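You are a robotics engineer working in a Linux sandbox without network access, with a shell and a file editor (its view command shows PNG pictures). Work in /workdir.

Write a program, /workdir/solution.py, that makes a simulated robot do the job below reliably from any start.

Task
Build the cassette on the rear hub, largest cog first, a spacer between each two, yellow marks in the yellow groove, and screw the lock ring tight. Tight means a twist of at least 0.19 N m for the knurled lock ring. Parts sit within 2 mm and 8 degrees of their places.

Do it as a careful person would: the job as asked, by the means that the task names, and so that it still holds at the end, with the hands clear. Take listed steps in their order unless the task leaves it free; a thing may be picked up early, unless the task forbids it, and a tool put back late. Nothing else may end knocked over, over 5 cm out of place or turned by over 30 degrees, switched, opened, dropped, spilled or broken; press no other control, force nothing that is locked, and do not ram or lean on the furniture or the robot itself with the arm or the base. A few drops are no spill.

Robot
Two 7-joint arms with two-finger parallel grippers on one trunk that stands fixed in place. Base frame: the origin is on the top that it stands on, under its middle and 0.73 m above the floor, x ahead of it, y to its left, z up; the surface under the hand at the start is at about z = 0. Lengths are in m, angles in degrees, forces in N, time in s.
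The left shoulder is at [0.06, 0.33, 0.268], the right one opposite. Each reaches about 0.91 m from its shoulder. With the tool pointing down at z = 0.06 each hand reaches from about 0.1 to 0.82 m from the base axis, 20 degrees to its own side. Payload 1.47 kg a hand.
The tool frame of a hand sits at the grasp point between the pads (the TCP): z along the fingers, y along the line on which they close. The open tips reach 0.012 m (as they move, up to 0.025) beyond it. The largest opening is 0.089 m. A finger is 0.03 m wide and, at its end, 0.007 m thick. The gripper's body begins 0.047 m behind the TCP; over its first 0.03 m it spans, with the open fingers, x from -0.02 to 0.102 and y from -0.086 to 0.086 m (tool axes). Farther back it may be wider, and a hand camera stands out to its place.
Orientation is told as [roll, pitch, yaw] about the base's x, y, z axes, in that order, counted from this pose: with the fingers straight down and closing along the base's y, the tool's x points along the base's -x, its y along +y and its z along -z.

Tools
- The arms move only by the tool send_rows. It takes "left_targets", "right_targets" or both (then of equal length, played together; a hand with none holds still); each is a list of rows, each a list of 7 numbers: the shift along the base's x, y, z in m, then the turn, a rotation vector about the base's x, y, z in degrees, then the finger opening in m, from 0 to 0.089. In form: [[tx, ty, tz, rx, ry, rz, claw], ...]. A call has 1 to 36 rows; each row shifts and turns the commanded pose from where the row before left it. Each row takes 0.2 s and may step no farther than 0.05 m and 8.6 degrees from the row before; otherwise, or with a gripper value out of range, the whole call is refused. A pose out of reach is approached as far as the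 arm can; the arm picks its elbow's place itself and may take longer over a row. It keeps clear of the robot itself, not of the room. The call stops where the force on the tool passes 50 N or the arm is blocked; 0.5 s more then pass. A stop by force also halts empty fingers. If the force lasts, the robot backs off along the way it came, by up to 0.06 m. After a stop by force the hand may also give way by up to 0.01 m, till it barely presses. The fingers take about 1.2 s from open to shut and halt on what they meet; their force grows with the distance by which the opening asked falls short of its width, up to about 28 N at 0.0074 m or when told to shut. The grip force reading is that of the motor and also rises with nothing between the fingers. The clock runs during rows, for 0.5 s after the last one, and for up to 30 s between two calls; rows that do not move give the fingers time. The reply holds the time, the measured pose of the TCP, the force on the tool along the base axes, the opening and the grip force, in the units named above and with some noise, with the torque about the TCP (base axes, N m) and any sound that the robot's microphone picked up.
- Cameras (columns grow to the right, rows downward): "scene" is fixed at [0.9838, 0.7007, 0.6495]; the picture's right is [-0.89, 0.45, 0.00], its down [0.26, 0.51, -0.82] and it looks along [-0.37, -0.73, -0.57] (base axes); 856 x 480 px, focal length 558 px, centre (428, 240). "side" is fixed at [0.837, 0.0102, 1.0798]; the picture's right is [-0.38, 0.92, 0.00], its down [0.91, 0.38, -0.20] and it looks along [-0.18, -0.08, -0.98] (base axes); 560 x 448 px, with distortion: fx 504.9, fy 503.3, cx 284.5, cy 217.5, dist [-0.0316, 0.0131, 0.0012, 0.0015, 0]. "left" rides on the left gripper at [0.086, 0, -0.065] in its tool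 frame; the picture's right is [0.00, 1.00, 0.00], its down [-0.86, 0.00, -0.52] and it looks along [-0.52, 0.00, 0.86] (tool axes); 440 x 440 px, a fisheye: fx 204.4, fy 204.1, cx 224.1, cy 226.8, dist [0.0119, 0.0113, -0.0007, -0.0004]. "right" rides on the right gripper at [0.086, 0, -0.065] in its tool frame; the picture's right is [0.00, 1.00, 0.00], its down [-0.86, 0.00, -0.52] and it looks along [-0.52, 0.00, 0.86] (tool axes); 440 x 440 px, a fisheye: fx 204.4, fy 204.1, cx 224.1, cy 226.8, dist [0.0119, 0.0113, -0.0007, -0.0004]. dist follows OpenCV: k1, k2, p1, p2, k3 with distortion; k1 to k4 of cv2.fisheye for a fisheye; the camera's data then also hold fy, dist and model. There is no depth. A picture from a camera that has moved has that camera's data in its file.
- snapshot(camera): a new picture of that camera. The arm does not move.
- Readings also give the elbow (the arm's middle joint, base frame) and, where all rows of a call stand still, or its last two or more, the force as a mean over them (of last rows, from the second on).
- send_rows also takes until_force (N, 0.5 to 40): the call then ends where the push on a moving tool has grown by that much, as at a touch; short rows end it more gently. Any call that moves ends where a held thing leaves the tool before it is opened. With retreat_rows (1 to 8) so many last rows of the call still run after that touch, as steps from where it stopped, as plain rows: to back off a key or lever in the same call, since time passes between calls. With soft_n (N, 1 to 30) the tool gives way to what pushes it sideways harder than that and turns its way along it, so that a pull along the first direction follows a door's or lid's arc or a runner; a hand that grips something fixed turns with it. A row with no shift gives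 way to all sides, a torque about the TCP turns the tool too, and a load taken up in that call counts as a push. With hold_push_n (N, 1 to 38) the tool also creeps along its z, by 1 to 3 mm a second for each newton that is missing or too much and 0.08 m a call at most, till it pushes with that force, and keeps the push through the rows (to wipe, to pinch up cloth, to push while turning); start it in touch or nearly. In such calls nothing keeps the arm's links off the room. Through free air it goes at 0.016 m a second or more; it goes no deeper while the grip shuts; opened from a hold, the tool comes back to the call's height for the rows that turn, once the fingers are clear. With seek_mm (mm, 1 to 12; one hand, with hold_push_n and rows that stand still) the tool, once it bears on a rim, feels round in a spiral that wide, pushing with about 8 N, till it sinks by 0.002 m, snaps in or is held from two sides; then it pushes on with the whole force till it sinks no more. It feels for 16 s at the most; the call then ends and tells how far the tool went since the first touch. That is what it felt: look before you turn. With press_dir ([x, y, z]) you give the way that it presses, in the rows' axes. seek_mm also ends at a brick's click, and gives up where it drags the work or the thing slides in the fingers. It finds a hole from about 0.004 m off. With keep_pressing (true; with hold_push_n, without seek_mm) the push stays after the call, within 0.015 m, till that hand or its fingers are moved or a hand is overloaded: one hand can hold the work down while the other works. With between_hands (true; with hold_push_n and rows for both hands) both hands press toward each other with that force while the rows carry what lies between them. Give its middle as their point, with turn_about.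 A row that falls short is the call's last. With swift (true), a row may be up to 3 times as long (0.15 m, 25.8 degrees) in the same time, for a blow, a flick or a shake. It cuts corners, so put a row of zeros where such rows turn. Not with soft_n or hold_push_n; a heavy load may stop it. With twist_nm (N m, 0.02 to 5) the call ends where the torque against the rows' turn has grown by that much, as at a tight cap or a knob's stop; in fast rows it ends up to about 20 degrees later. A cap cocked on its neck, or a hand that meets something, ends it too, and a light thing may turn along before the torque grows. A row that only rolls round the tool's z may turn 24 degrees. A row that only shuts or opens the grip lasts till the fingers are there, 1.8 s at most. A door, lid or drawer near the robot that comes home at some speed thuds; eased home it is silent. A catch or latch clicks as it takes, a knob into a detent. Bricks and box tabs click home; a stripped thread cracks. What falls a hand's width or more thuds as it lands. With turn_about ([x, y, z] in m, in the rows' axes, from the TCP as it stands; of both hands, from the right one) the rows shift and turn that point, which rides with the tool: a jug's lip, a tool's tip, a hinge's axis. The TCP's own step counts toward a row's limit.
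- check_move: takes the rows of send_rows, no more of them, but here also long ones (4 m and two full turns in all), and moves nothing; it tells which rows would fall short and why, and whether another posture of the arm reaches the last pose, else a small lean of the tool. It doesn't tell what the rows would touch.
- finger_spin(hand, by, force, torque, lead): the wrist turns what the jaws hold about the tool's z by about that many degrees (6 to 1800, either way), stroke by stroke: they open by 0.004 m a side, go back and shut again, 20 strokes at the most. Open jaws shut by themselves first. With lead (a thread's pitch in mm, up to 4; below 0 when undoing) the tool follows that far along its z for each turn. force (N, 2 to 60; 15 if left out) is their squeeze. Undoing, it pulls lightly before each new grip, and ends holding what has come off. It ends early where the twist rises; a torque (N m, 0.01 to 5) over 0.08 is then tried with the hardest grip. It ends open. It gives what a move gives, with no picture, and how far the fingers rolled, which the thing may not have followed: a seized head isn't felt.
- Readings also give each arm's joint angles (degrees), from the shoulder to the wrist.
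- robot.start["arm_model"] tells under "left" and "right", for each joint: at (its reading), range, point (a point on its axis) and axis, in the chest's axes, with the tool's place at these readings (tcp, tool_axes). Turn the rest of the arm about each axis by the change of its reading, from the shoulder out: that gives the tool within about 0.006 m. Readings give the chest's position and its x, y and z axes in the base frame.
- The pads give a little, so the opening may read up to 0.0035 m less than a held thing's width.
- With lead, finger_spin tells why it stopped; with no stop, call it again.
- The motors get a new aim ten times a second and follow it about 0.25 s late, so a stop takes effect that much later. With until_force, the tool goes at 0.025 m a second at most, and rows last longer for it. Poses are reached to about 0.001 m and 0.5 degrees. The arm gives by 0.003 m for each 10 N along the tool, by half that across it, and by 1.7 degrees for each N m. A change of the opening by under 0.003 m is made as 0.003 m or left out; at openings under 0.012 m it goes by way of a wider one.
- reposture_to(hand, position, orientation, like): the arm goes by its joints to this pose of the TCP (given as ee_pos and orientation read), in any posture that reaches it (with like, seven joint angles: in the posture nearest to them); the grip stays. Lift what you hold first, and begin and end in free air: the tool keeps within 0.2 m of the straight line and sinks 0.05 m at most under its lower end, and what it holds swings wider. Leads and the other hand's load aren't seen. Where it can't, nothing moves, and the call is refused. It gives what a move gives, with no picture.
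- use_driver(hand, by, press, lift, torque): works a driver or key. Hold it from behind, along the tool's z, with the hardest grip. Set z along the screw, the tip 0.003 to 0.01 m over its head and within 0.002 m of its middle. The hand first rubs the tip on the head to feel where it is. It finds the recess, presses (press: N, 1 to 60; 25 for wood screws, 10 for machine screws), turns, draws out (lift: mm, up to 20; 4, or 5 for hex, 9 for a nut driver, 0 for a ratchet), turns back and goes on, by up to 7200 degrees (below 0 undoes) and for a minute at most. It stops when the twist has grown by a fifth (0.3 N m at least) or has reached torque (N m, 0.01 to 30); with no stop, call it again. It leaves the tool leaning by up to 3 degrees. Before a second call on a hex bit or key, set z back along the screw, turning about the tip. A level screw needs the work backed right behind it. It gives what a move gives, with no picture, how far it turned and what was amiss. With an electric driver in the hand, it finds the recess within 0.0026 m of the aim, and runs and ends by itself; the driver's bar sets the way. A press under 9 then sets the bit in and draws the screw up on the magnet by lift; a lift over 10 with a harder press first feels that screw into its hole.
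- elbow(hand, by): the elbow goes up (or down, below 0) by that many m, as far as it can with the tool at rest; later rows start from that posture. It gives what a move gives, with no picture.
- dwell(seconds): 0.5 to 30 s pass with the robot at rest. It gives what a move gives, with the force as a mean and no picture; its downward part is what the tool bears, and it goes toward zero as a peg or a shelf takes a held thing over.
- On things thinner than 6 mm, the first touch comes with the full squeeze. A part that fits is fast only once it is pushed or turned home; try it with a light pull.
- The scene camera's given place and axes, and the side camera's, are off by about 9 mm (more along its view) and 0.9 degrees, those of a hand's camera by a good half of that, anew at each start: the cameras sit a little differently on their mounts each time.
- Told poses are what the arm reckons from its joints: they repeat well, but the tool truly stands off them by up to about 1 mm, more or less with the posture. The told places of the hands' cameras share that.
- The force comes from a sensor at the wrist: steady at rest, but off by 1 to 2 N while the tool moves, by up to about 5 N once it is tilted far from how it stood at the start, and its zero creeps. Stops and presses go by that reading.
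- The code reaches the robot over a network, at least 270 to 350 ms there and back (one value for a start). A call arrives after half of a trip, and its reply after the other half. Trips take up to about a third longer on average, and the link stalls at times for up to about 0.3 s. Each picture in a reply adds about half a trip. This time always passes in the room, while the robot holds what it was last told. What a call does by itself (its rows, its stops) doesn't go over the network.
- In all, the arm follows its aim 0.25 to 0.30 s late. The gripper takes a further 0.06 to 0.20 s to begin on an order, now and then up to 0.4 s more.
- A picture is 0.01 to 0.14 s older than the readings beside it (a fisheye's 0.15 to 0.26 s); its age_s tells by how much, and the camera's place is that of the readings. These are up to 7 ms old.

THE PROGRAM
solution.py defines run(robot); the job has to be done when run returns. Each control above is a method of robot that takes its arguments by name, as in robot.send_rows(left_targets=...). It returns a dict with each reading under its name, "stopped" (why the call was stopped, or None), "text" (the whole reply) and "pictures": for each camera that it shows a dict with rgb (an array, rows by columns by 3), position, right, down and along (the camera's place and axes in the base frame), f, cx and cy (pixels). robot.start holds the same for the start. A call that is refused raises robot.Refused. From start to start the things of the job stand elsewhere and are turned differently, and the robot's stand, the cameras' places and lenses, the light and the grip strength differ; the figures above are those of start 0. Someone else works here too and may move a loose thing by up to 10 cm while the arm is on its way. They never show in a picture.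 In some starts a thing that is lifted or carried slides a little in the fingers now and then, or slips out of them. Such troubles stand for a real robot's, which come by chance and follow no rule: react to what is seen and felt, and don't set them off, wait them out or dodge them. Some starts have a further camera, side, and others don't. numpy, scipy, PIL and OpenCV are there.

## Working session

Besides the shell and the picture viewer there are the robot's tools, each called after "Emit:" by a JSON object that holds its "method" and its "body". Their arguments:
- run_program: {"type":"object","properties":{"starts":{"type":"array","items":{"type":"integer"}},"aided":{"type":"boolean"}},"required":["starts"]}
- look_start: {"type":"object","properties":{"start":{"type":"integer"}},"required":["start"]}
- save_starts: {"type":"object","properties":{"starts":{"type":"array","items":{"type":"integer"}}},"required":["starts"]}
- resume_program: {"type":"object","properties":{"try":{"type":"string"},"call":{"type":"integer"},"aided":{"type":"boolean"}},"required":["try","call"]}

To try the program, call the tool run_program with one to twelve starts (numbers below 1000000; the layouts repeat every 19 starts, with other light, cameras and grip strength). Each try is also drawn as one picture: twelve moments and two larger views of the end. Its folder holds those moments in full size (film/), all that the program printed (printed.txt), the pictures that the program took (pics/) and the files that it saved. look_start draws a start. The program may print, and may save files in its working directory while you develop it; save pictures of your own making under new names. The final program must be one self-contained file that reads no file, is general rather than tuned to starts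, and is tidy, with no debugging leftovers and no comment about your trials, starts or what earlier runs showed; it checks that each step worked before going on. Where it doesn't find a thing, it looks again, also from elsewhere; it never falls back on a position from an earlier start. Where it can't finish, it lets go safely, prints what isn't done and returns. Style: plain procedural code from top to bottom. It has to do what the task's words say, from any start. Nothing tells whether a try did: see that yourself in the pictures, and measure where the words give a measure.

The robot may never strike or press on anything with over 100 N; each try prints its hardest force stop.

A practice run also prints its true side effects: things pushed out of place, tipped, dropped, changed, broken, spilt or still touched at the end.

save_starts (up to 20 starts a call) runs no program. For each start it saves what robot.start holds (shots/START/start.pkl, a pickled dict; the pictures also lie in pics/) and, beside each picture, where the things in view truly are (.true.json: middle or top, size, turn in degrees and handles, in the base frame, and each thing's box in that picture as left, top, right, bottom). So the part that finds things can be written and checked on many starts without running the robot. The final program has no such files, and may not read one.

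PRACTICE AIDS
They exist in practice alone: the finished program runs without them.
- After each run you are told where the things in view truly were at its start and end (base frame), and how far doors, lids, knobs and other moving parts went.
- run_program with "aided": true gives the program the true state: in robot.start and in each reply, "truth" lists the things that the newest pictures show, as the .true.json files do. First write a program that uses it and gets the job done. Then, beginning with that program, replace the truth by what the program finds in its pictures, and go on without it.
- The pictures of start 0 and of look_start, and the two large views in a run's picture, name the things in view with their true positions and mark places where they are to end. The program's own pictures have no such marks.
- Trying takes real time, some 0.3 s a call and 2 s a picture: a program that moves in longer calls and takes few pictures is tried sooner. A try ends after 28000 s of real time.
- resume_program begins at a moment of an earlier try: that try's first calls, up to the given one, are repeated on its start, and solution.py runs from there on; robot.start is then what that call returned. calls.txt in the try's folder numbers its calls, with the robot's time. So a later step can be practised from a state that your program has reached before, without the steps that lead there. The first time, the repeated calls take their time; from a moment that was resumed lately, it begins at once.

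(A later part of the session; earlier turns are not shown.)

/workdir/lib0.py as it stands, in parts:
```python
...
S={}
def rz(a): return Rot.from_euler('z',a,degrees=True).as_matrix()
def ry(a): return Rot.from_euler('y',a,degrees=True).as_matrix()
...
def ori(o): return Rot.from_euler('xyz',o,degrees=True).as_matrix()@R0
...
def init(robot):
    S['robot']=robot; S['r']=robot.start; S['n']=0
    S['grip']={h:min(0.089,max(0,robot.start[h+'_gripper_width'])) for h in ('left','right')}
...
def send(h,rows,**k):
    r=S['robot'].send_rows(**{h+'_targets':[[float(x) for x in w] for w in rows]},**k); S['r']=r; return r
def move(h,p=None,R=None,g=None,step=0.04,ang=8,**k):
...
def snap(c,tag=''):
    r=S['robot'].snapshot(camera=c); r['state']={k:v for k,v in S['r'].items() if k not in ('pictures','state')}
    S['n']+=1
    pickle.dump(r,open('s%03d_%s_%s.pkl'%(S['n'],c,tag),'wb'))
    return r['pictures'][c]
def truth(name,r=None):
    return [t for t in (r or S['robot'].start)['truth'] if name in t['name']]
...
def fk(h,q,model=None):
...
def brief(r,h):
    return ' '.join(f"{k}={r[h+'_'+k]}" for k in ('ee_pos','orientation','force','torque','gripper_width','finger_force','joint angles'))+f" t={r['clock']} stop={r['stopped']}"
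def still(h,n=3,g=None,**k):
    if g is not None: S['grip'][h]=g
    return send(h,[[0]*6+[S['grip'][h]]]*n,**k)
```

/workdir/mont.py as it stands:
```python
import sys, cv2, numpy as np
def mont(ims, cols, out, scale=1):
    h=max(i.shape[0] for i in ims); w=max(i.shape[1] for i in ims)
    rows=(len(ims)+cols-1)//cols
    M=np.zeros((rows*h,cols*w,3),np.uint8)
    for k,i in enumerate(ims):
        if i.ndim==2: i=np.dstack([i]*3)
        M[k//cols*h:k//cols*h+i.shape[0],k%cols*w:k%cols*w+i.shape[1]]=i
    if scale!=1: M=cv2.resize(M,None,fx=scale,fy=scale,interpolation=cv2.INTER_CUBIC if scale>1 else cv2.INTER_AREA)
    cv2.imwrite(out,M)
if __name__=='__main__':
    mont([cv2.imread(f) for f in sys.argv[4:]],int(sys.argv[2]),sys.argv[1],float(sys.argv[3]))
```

View /workdir/v/a.png

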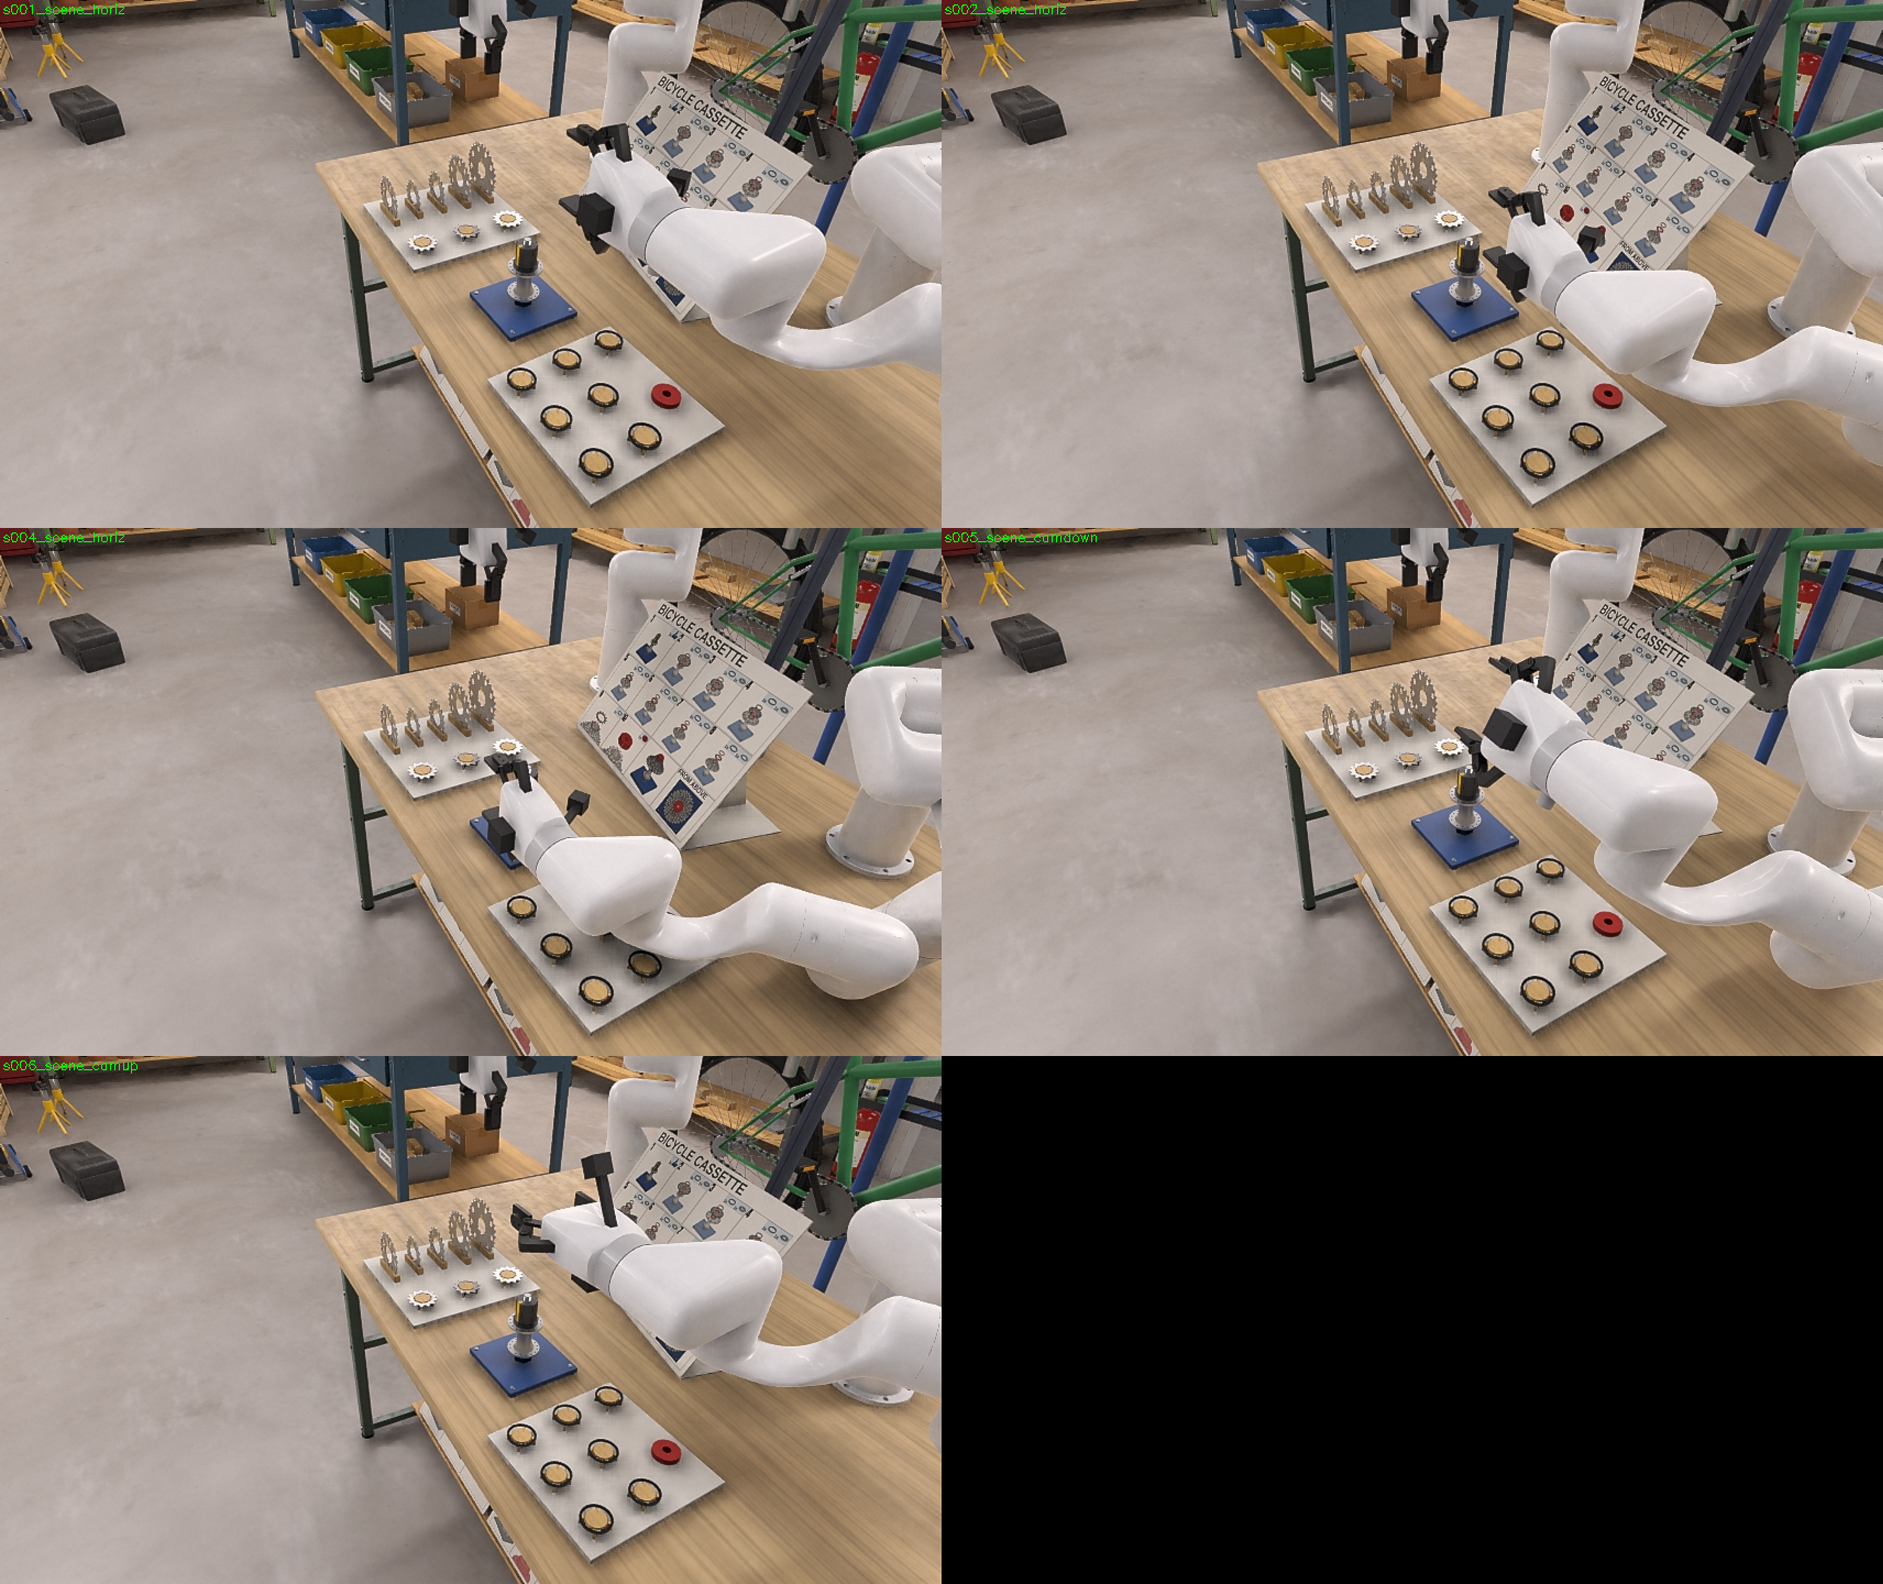

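View /workdir/v/b.png

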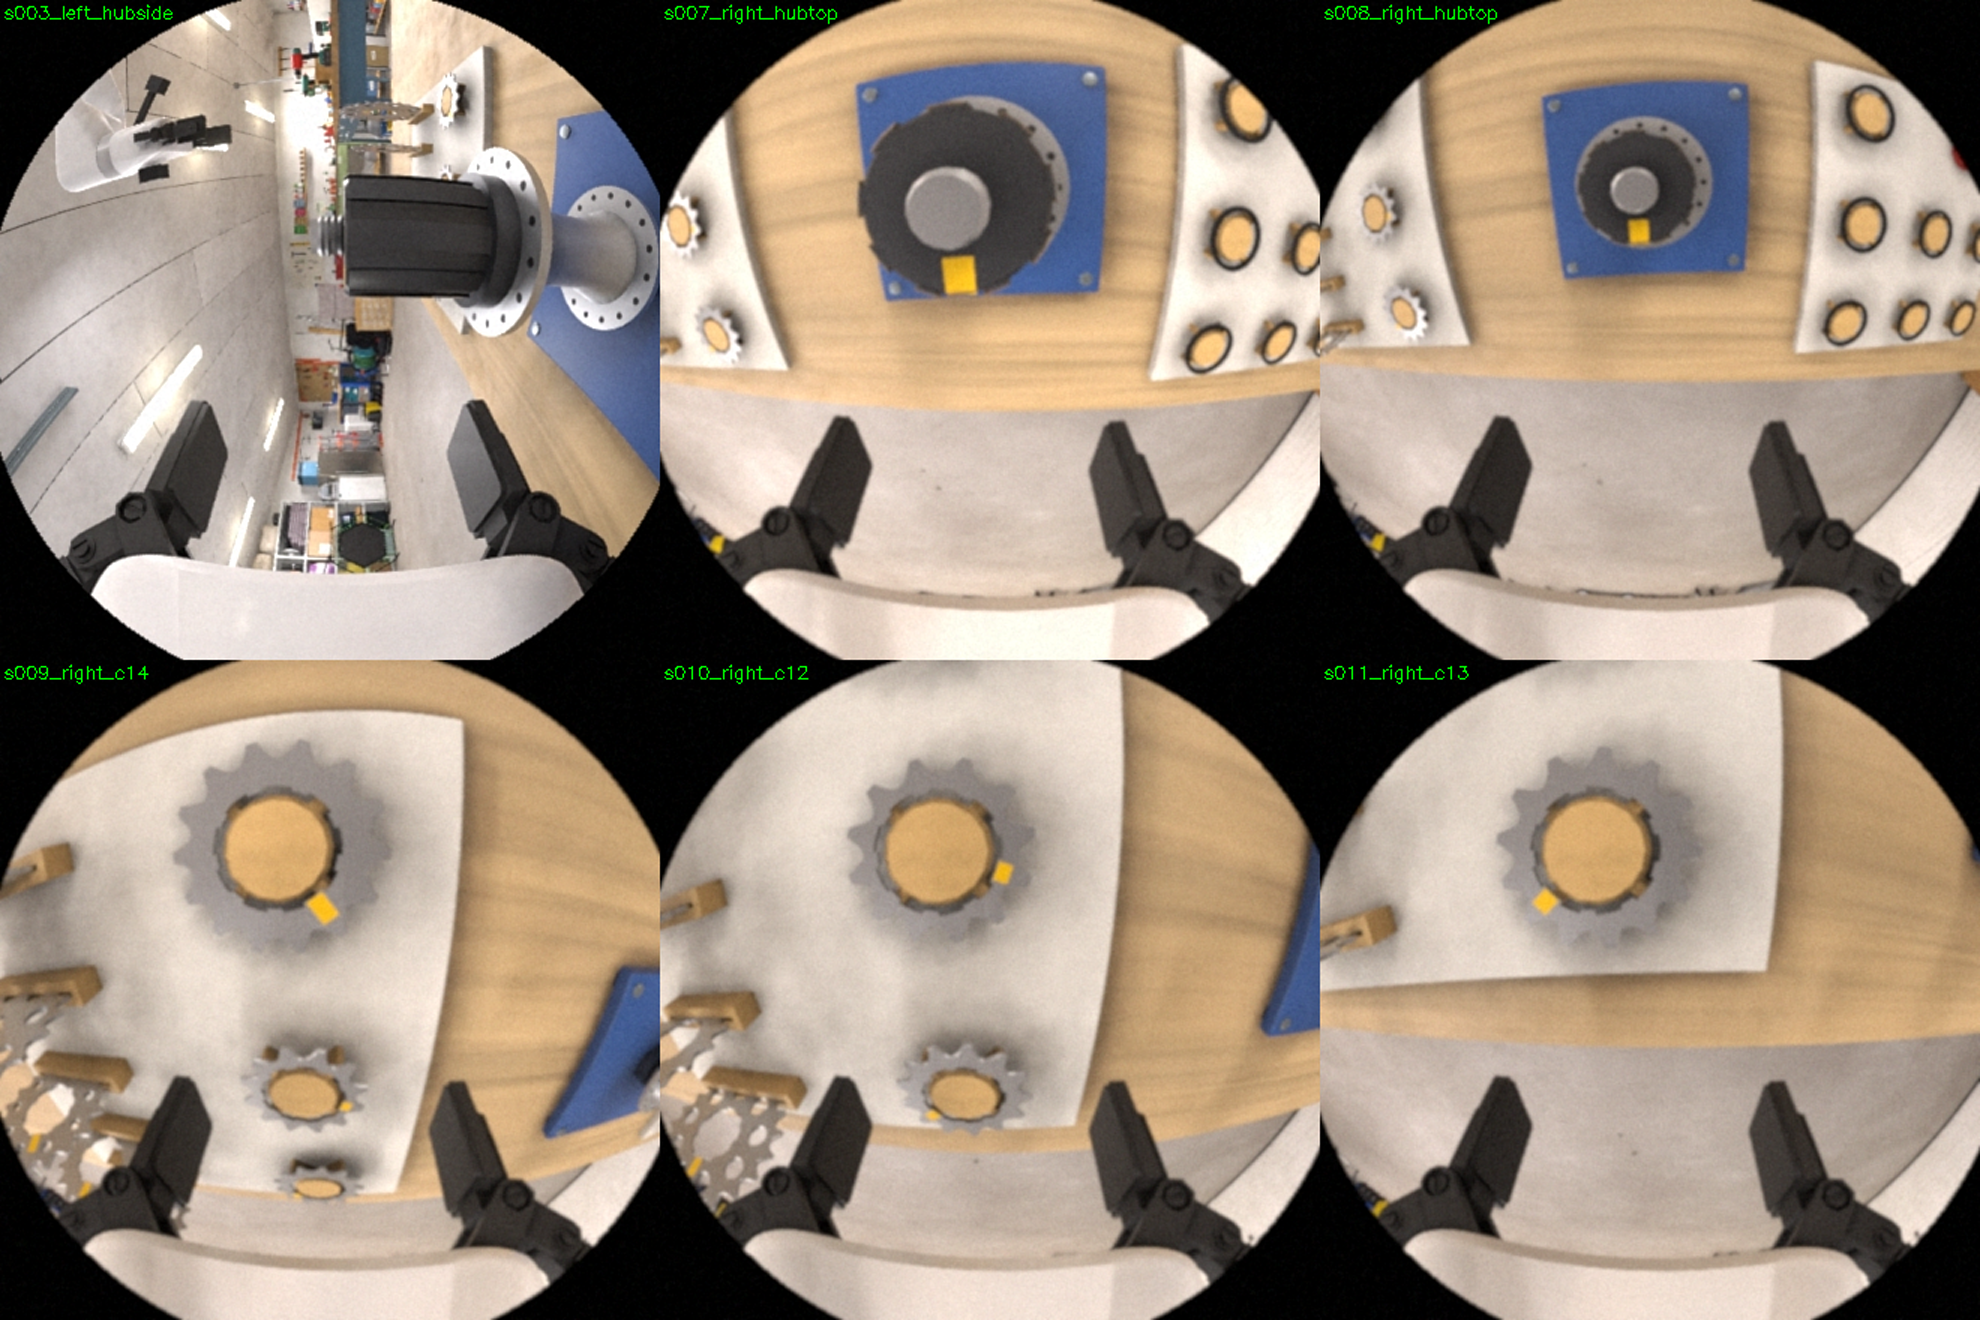

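```bash
cd /workdir; cat > geo.py <<'E'
import numpy as np, cv2, pickle, glob
def load(pat):
    r=pickle.load(open(sorted(glob.glob(pat))[0],'rb')); p=list(r['pictures'].values())[0]; p['state']=r.get('state'); return p
def project(p,X):
    A=np.array([p['right'],p['down'],p['along']]); c=(np.asarray(X)-p['position'])@A.T
    r=np.hypot(c[...,0],c[...,1])+1e-12
    if p.get('model')=='fisheye':
        t=np.arctan2(r,c[...,2]); k=p['dist']; s=t*(1+k[0]*t**2+k[1]*t**4+k[2]*t**6+k[3]*t**8)/r
    else: s=1/c[...,2]
    return np.stack([p['cx']+p['f']*s*c[...,0],p['cy']+p.get('fy',p['f'])*s*c[...,1]],-1)
def rect(p,o,u,v,half,res,gam=1):
    g=np.arange(-half,half+res/2,res); U,V=np.meshgrid(g,g)
    uv=project(p,np.array(o)+U[...,None]*np.array(u)+V[...,None]*np.array(v)).astype(np.float32)
    im=cv2.remap(p['rgb'],uv[...,0],uv[...,1],cv2.INTER_CUBIC)
    return ((im[:,:,::-1]/255.)**gam*255).astype(np.uint8)
def grid(im,res,step=0.005):
    im=im.copy(); n=im.shape[0]; c=n//2
    for k in range(-30,31):
        x=int(round(c+k*step/res))
        if 0<=x<n:
            im[:8 if k else 20,x]=(0,0,255); im[x,:8 if k else 20]=(0,0,255); im[::10,x]=(0,0,255); im[x,::10]=(0,0,255)
    return im
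E
python3 - <<'E'
from geo import *
from mont import mont
R='runs/005_start0/'
res=0.00007
a=rect(load(R+'s007*'),[0.543,0.045,0.128],[0,1,0],[1,0,0],0.032,res,0.6)
b=rect(load(R+'s003*'),[0.543,0.049,0.11],[-1,0,0],[0,0,-1],0.032,res,0.5)
c=rect(load(R+'s009*'),[0.445,-0.18,0.023],[0,1,0],[1,0,0],0.032,res)
d=rect(load(R+'s010*'),[0.537,-0.177,0.023],[0,1,0],[1,0,0],0.032,res)
mont([grid(i,res) for i in (a,b,c,d)],2,'v/a.png')
E
```

```text
(no output)
```

View /workdir/v/a.png

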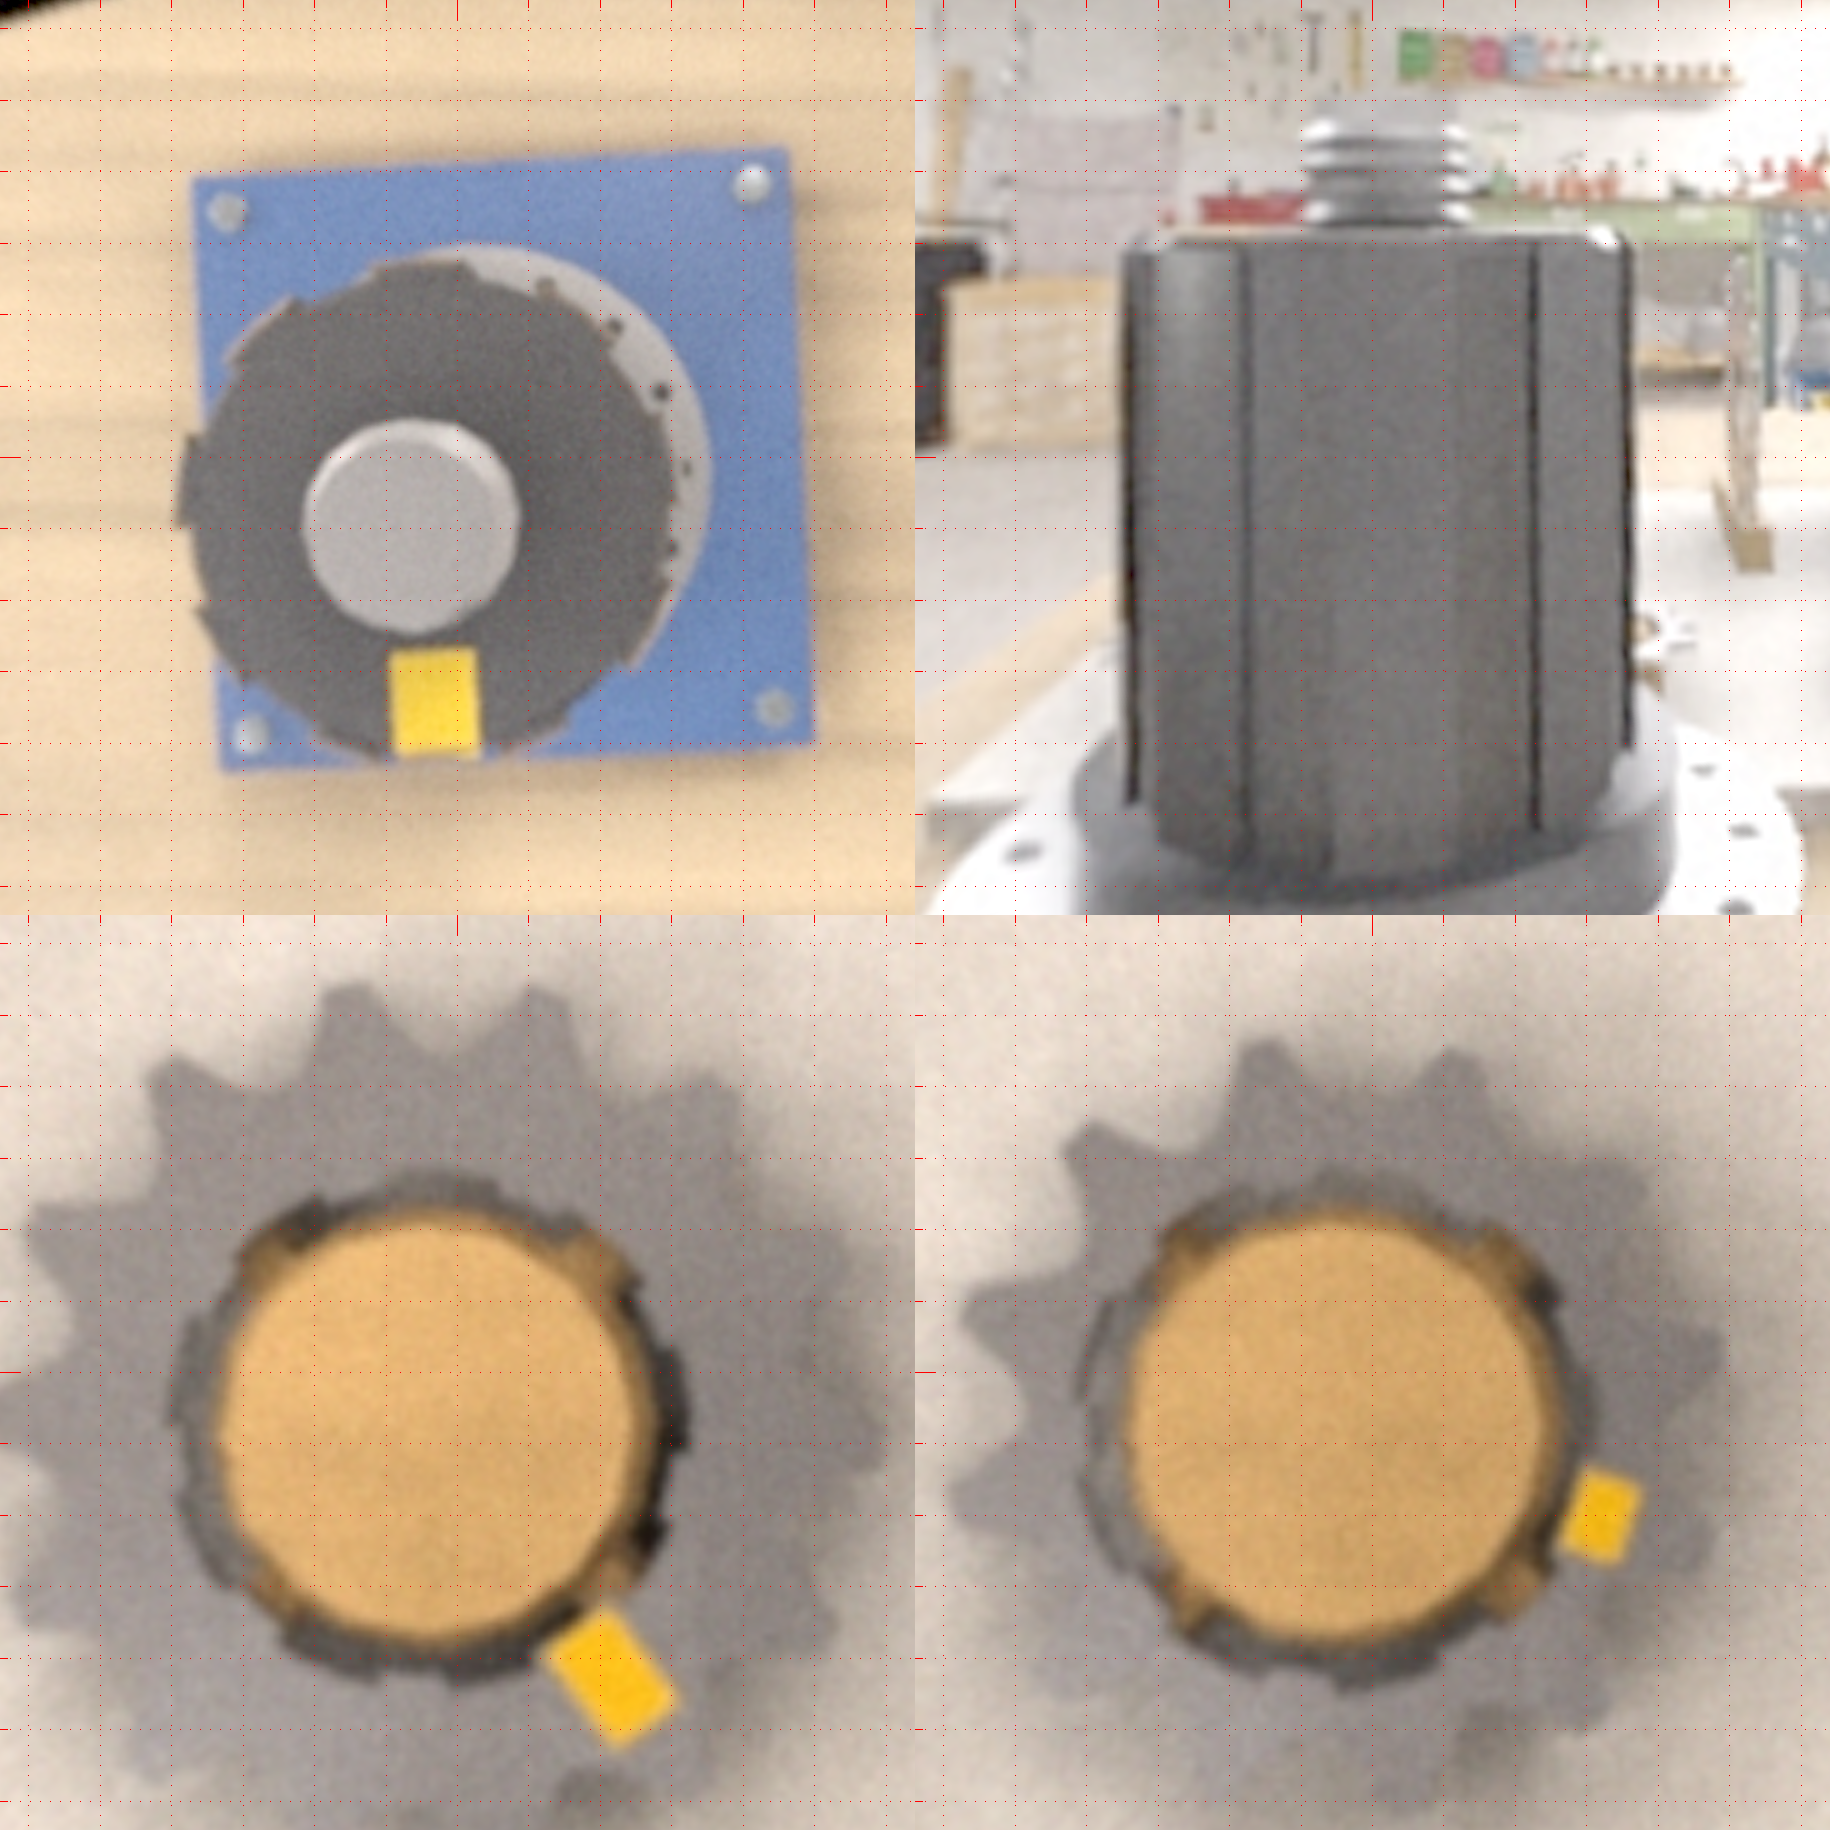

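```bash
cd /workdir; cat > ikx.py <<'E'
from lib0 import *
st=pickle.load(open('shots/0/start.pkl','rb')); M=st['arm_model']
rng=np.random.default_rng(0)
def sols(h,p,R,n=60):
    lim=np.array(M[h]['range']); out=[]
    def f(q):
        t,Rq,_,_=fk(h,q,M); return np.r_[(t-p)*10,Rot.from_matrix(Rq@R.T).as_rotvec()]
    for i in range(n):
        s=least_squares(f,rng.uniform(lim[:,0],lim[:,1]),bounds=(lim[:,0],lim[:,1]),x_scale=50,max_nfev=40)
        if s.cost<1e-6:
            q=s.x; _,_,pts,ax=fk(h,q,M)
            out.append((min((q-lim[:,0]).min(),(lim[:,1]-q).min()),q,pts,ax))
    return out
if __name__=='__main__':
  for psi in (90,110,130):
    for side in (0,180):
        d=np.array([np.cos(np.radians(psi)),np.sin(np.radians(psi)),0])
        R=rz(psi-90)@ry(side)@ori([-90,0,0]); p=np.array([0.56,0.05,0.125])+0.04*d
        o=sols('left',p,R)
        print('psi',psi,'side',side)
        for m,q,pts,ax in sorted(o,key=lambda o:-o[0])[:14]:
            print('   ',round(m),q.round(),'elbow',pts[3].round(2),'wrist',pts[5].round(3),'ax6',ax[5].round(1))
E
time python3 ikx.py
```

```text
psi 90 side 0
    56 [-16.  42.  17. 111.  82.  81. 119.] elbow [0.29 0.38 0.45] wrist [0.523 0.337 0.191] ax6 [-0.9  0.  -0.5]
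    55 [-23.  44.  25. 111.  78.  77. 120.] elbow [0.29 0.4  0.45] wrist [0.522 0.337 0.191] ax6 [-0.9  0.  -0.5]
    46 [-48.  62.  57. 113.  55.  54. 129.] elbow [0.27 0.5  0.38] wrist [0.513 0.337 0.184] ax6 [-0.8  0.  -0.6]
    45 [-50.  64.  58. 113.  53.  52. 130.] elbow [0.27 0.51 0.37] wrist [0.511 0.337 0.183] ax6 [-0.8  0.  -0.6]
    44 [ 129.  -66. -120.  114.   50.   50.  131.] elbow [0.27 0.52 0.36] wrist [0.51  0.337 0.182] ax6 [-0.8  0.  -0.7]
    43 [ 51.  68. -62. 114. 132. 133. 132.] elbow [0.27 0.14 0.35] wrist [0.509 0.337 0.181] ax6 [-0.7  0.  -0.7]
    37 [-56.  74.  66. 115.  38.  44. 138.] elbow [0.26 0.54 0.33] wrist [0.503 0.337 0.176] ax6 [-0.7  0.  -0.7]
    33 [ 122.  -78. -111.  115.   33.   42.  142.] elbow [0.26 0.55 0.31] wrist [0.5   0.337 0.172] ax6 [-0.6  0.  -0.8]
    32 [ -30.   85.   49.   73. -138.  -63.  -42.] elbow [0.34 0.44 0.26] wrist [0.616 0.337 0.074] ax6 [0.7 0.  0.7]
    28 [ -32.   89.   56.   72. -147.  -60.  -37.] elbow [0.33 0.45 0.24] wrist [0.621 0.337 0.079] ax6 [0.6 0.  0.8]
    27 [ -25.   80.   38.   74. -125.  -68.  -49.] elbow [0.34 0.42 0.28] wrist [0.61  0.337 0.068] ax6 [0.8 0.  0.7]
    26 [ -33.   90.   58.   71. -149.  -60.  -36.] elbow [0.33 0.45 0.24] wrist [0.622 0.337 0.081] ax6 [0.6 0.  0.8]
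    16 [ -13.   74.   18.   76. -106.  -79.  -56.] elbow [0.35 0.38 0.3 ] wrist [0.602 0.337 0.062] ax6 [0.8 0.  0.6]
    15 [ 117.  -94. -105.  117.    6.   36.  160.] elbow [0.24 0.57 0.23] wrist [0.489 0.337 0.151] ax6 [-0.3  0.  -0.9]
psi 90 side 180
    70 [ 22.  44. -26. 111. 101. 105. -60.] elbow [0.29 0.26 0.44] wrist [0.522 0.337 0.191] ax6 [-0.9  0.  -0.5]
    70 [-22.  44.  24. 111.  79.  77. -60.] elbow [0.29 0.4  0.45] wrist [0.522 0.337 0.191] ax6 [-0.9  0.  -0.5]
    70 [ 24.  45. -30. 111. 102. 107. -60.] elbow [0.29 0.25 0.44] wrist [0.522 0.337 0.191] ax6 [-0.9  0.  -0.5]
    69 [ 27.  46. -33. 111. 104. 109. -60.] elbow [0.29 0.25 0.44] wrist [0.522 0.337 0.191] ax6 [-0.9  0.  -0.5]
    57 [-47.  61.  56. 113.  56.  55. -52.] elbow [0.27 0.5  0.38] wrist [0.513 0.337 0.185] ax6 [-0.8  0.  -0.6]
    53 [-50.  65.  59. 113.  51.  51. -49.] elbow [0.27 0.51 0.37] wrist [0.511 0.337 0.183] ax6 [-0.8  0.  -0.7]
    48 [ 127.  -68. -117.  114.   46.   48.  -47.] elbow [0.27 0.53 0.35] wrist [0.508 0.337 0.18 ] ax6 [-0.7  0.  -0.7]
    44 [-131.  -66.  120.  113.  128.  131.  -50.] elbow [0.28 0.15 0.36] wrist [0.511 0.337 0.183] ax6 [-0.8  0.  -0.6]
    42 [-56.  76.  67. 115.  36.  43. -41.] elbow [0.26 0.54 0.32] wrist [0.502 0.337 0.174] ax6 [-0.6  0.  -0.8]
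    42 [-133.  -63.  122.  113.  125.  128.  -52.] elbow [0.28 0.16 0.38] wrist [0.513 0.337 0.185] ax6 [-0.8  0.  -0.6]
    36 [ 122.  -80. -110.  116.   30.   41.  -36.] elbow [0.25 0.55 0.3 ] wrist [0.499 0.337 0.17 ] ax6 [-0.6  0.  -0.8]
    34 [-141.  -54.  133.  112.  114.  119.  -57.] elbow [0.29 0.2  0.41] wrist [0.518 0.337 0.188] ax6 [-0.8  0.  -0.6]
    31 [ 120.  -85. -108.  116.   22.   38.  -31.] elbow [0.25 0.56 0.28] wrist [0.495 0.337 0.164] ax6 [-0.5  0.  -0.9]
    31 [-61.  87.  73. 116.  18.  38. -28.] elbow [0.25 0.56 0.27] wrist [0.493 0.337 0.161] ax6 [-0.5  0.  -0.9]
psi 110 side 0
    49 [-61.  69.  70. 129.  80.  29. 103.] elbow [0.24 0.55 0.35] wrist [0.446 0.314 0.199] ax6 [-0.9 -0.3 -0.2]
    47 [-62.  71.  71. 129.  79.  27. 103.] elbow [0.24 0.56 0.35] wrist [0.446 0.314 0.199] ax6 [-0.9 -0.3 -0.2]
    37 [ 135.  -79. -133.  112. -102.  -44.  -85.] elbow [0.3  0.51 0.29] wrist [0.468 0.322 0.049] ax6 [0.9 0.3 0.1]
    36 [ 60.  53. -58. 134. 139. 115. 127.] elbow [0.22 0.14 0.42] wrist [0.419 0.304 0.186] ax6 [-0.8 -0.3 -0.6]
    35 [-119.  -54.  121.  134.  140.  116.  128.] elbow [0.22 0.13 0.42] wrist [0.418 0.304 0.185] ax6 [-0.7 -0.3 -0.6]
    30 [-25.  64.  27. 113. -85. -65. -87.] elbow [0.33 0.43 0.35] wrist [0.465 0.321 0.049] ax6 [0.9 0.3 0. ]
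    27 [-22.  63.  24. 113. -83. -68. -87.] elbow [0.33 0.42 0.36] wrist [0.466 0.321 0.049] ax6 [0.9 0.3 0.1]
    24 [ -55.   94.   61.  108. -131.  -29.  -66.] elbow [0.27 0.54 0.22] wrist [0.491 0.33  0.056] ax6 [0.9 0.3 0.4]
    19 [ -57.   99.   66.  105. -146.  -26.  -52.] elbow [0.26 0.54 0.2 ] wrist [0.506 0.335 0.065] ax6 [0.7 0.3 0.6]
    17 [ -57.  101.   69.  104. -154.  -25.  -45.] elbow [0.26 0.54 0.2 ] wrist [0.512 0.338 0.071] ax6 [0.7 0.2 0.7]
    16 [-10.  60.  11. 112. -75. -79. -84.] elbow [0.34 0.37 0.37] wrist [0.469 0.322 0.049] ax6 [0.9 0.3 0.1]
    16 [-71. 102.  75. 137.   8.   3. 153.] elbow [0.2  0.58 0.19] wrist [0.398 0.296 0.16 ] ax6 [-0.4 -0.2 -0.9]
    14 [ -6.  59.   7. 112. -73. -81. -83.] elbow [0.34 0.35 0.37] wrist [0.471 0.323 0.05 ] ax6 [0.9 0.3 0.1]
    9 [  0.  59.   1. 111. -70. -86. -81.] elbow [0.34 0.33 0.37] wrist [0.473 0.324 0.05 ] ax6 [0.9 0.3 0.2]
psi 110 side 180
    52 [-56.  59.  64. 129.  88.  39. -79.] elbow [0.25 0.52 0.4 ] wrist [0.448 0.314 0.2  ] ax6 [-0.9 -0.3 -0.2]
    51 [ -9.  31.  12. 130. 109.  77. -74.] elbow [0.25 0.35 0.49] wrist [0.442 0.312 0.198] ax6 [-0.9 -0.3 -0.3]
    50 [ 21.  32. -18. 131. 117.  90. -69.] elbow [0.25 0.28 0.49] wrist [0.436 0.31  0.196] ax6 [-0.9 -0.3 -0.4]
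    49 [ 34.  35. -32. 132. 121.  97. -66.] elbow [0.24 0.24 0.48] wrist [0.433 0.309 0.194] ax6 [-0.9 -0.3 -0.4]
    47 [ 47.  41. -45. 133. 128. 105. -62.] elbow [0.24 0.19 0.46] wrist [0.428 0.307 0.192] ax6 [-0.8 -0.3 -0.5]
    45 [-62.  73.  72. 129.  78.  26. -76.] elbow [0.24 0.56 0.34] wrist [0.445 0.313 0.199] ax6 [-0.9 -0.3 -0.2]
    44 [-129.  -44.  131.  133.  130.  107.  -60.] elbow [0.23 0.18 0.46] wrist [0.426 0.306 0.191] ax6 [-0.8 -0.3 -0.5]
    40 [ 117.  -76. -107.  129.   75.   23.  -75.] elbow [0.23 0.56 0.33] wrist [0.444 0.313 0.199] ax6 [-0.9 -0.3 -0.3]
    36 [-137.  -39.  139.  132.  125.  102.  -63.] elbow [0.24 0.21 0.47] wrist [0.43  0.308 0.193] ax6 [-0.8 -0.3 -0.5]
    35 [-66.  83.  76. 131.  66.  16. -71.] elbow [0.23 0.58 0.29] wrist [0.439 0.311 0.197] ax6 [-0.9 -0.3 -0.3]
    31 [-116.  -58.  119.  135.  144.  118.  -49.] elbow [0.22 0.12 0.4 ] wrist [0.415 0.303 0.183] ax6 [-0.7 -0.3 -0.7]
    27 [ 66.  61. -63. 135. 148. 121. -46.] elbow [0.21 0.1  0.39] wrist [0.412 0.302 0.18 ] ax6 [-0.7 -0.2 -0.7]
    21 [-70.  97.  78. 135.  33.   5. -47.] elbow [0.21 0.58 0.22] wrist [0.413 0.302 0.181] ax6 [-0.7 -0.3 -0.7]
    14 [ -6.  59.   7. 112. -73. -81.  97.] elbow [0.34 0.35 0.37] wrist [0.471 0.323 0.05 ] ax6 [0.9 0.3 0.1]
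psi 130 side 0
    42 [-53.  51.  62. 139. 129.  50.  71.] elbow [0.24 0.5  0.43] wrist [0.395 0.286 0.197] ax6 [-0.7 -0.6  0.3]
    39 [-36.  34.  45. 142. 133.  64.  83.] elbow [0.24 0.41 0.49] wrist [0.383 0.276 0.2  ] ax6 [-0.8 -0.6  0.1]
    38 [ 136.  -78. -130.  138.  -51.  -57. -137.] elbow [0.3 0.5 0.3] wrist [0.333 0.234 0.073] ax6 [ 0.5  0.4 -0.7]
    25 [ -52.   89.   56.  141.  -48.  -48. -150.] elbow [0.27 0.54 0.25] wrist [0.325 0.227 0.087] ax6 [ 0.4  0.3 -0.9]
    21 [ -23.   62.   33.  135.  -50.  -74. -117.] elbow [0.33 0.41 0.37] wrist [0.349 0.247 0.057] ax6 [ 0.7  0.6 -0.5]
    18 [ -56.   94.   59.  142.  -45.  -43. -157.] elbow [0.26 0.55 0.22] wrist [0.322 0.225 0.096] ax6 [ 0.3  0.2 -0.9]
    16 [ -57.   95.   59.  143.  -44.  -42. -159.] elbow [0.26 0.55 0.21] wrist [0.321 0.224 0.098] ax6 [ 0.3  0.2 -0.9]
    11 [ 121.  -98. -119.  143.  -41.  -40. -164.] elbow [0.25 0.55 0.2 ] wrist [0.32  0.223 0.105] ax6 [ 0.2  0.2 -1. ]
    10 [ 109. -106. -105.  128.  149.   10.   10.] elbow [0.2  0.58 0.18] wrist [0.433 0.318 0.138] ax6 [-0.1 -0.1  1. ]
    10 [ 109. -106. -105.  128.  150.   10.    8.] elbow [0.2  0.58 0.17] wrist [0.433 0.318 0.135] ax6 [-0.1 -0.1  1. ]
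    9 [-72. 109.  75. 127. 155.   8.   1.] elbow [0.19 0.57 0.16] wrist [0.434 0.319 0.126] ax6 [-0. -0.  1.]
    6 [ -76.  -93.  115.  147. -159.   95.  169.] elbow [0.04 0.04 0.23] wrist [0.318 0.222 0.139] ax6 [-0.1 -0.1 -1. ]
    5 [  3.  54.   8. 131. -42. -90. -98.] elbow [0.33 0.31 0.4 ] wrist [0.367 0.263 0.05 ] ax6 [ 0.8  0.6 -0.1]
    1 [ -62.  103.   63.  145.  -35.  -37. -174.] elbow [0.23 0.56 0.18] wrist [0.318 0.221 0.116] ax6 [ 0.1  0.1 -1. ]
psi 130 side 180
    45 [ -62.   70.   70.  136.  129.   34. -124.] elbow [0.24 0.56 0.35] wrist [0.408 0.297 0.188] ax6 [-0.6 -0.5  0.6]
    37 [-11.  25.  22. 143. 138.  74. -88.] elbow [0.23 0.34 0.51] wrist [0.374 0.268 0.201] ax6 [-0.8 -0.6 -0. ]
    36 [ -66.   82.   73.  134.  131.   26. -134.] elbow [0.23 0.58 0.3 ] wrist [0.416 0.304 0.18 ] ax6 [-0.6 -0.5  0.7]
    33 [ 16.  23.  -3. 144. 142.  81. -81.] elbow [0.22 0.29 0.52] wrist [0.367 0.262 0.2  ] ax6 [-0.8 -0.6 -0.2]
    29 [ 129.  -87. -125.  141.  -49.  -49.   32.] elbow [0.28 0.53 0.25] wrist [0.327 0.228 0.084] ax6 [ 0.4  0.3 -0.8]
    27 [-134.  -27.  148.  145.  148.   88.  -73.] elbow [0.2  0.23 0.51] wrist [0.358 0.255 0.198] ax6 [-0.7 -0.6 -0.3]
    23 [-57.  95.  59. 143. -44. -42.  21.] elbow [0.26 0.55 0.22] wrist [0.321 0.224 0.098] ax6 [ 0.3  0.2 -0.9]
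    20 [-116.  -34.  133.  146.  155.   93.  -64.] elbow [0.18 0.17 0.49] wrist [0.351 0.249 0.194] ax6 [-0.7 -0.6 -0.4]
    18 [ 121.  -98. -119.  143.  -41.  -40.   16.] elbow [0.25 0.55 0.2 ] wrist [0.32  0.223 0.104] ax6 [ 0.2  0.2 -1. ]
    18 [ -70.   99.   75.  130.  141.   14. -157.] elbow [0.21 0.58 0.21] wrist [0.429 0.315 0.154] ax6 [-0.3 -0.2  0.9]
    18 [-111.  -37.  128.  147.  157.   95.  -61.] elbow [0.17 0.15 0.48] wrist [0.347 0.246 0.192] ax6 [-0.7 -0.6 -0.5]
    16 [ 108.  102.  -65.  146. -153.   92.   -4.] elbow [0.02 0.05 0.19] wrist [0.318 0.221 0.13 ] ax6 [-0. -0. -1.]
    11 [-102.  -46.  122.  147.  164.   98.  -53.] elbow [0.15 0.11 0.45] wrist [0.341 0.24  0.186] ax6 [-0.6 -0.5 -0.6]
    10 [ 100.   84.  -66.  147. -165.   98.  -18.] elbow [0.06 0.03 0.28] wrist [0.32  0.223 0.149] ax6 [-0.2 -0.2 -0.9]
real	0m26.610s
user	0m26.431s
sys	0m0.103s
```

```bash
cd /workdir; cat > t.py <<'E'
def run(robot):
    init(robot)
    hub=np.array([0.543,0.049,0.136])
    move('right',[0.45,-0.3,0.3],ori([0,0,0]))
    r=robot.reposture_to(hand='left',position=[0.55,0.25,0.25],orientation=[0,0,180],like=[-5,30,10,90,0,60,0]); S['r']=r; print(brief(r,'left'))
    for i in range(12):
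        r=still('left',1); print('rest',r['clock'],r['left_ee_pos'],r['left_orientation'],r['left_force'],r['right_ee_pos'])
    for d in [0.0002]*8+[-0.0002]*8+[0.0005]*3+[-0.001]*2:
        r=send('left',[[d,0,0,0,0,0,0.089]]); print('step',d,r['clock'],r['left_ee_pos'],r['left_orientation'],r['left_force'])
    for i in range(4):
        r=robot.dwell(seconds=3); S['r']=r; print('dwell',r['clock'],r['left_ee_pos'],r['left_orientation'],r['left_force'])
    print(r['text'])
    # push the hub's stub sideways
    move('left',hub+[0,0.03,0.06],g=0.0); still('left',6)
    move('left',hub+[0,0.04,0.0])
    r=move('left',hub+[0,0.015,0.0],step=0.001,until_force=3); print(brief(r,'left'))
    for i in range(8):
        r=send('left',[[0,-0.0005,0,0,0,0,0],[0]*7,[0]*7]); print('push',r['left_ee_pos'],r['left_force'],r['left_torque'])
    send('left',[[0,0.01,0,0,0,0,0]]*2)
    move('left',hub+[0,0.05,0.12])
    r=snap('scene'); print(truth('hub',pickle.load(open('s001_scene_.pkl','rb'))))
    R=ry(180)@ori([-90,0,0])
    r=move('left',hub+[0,0.05,0.12],R); print(brief(r,'left'))
    r=move('left',hub+[0,0.05,0.12],ry(-90)@ori([-90,0,0])); print(brief(r,'left'));snap('scene')
    r=move('left',hub+[0,0.05,0.12],ori([-90,0,0])); print(brief(r,'left'))
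    r=move('left',hub+[0,0.07,-0.01]); print(brief(r,'left'));snap('scene')
    for i in range(8):
        r=still('left',1); print('rest',r['clock'],r['left_ee_pos'],r['left_orientation'],r['left_force'])
    r=move('left',hub+[0,0.07,0.12]); print(brief(r,'left'))
    r=move('left',hub+[0,0.2,0.12],ori([0,0,180])); print(brief(r,'left'))
E
cat lib0.py t.py > solution.py
```

```text
(no output)
```

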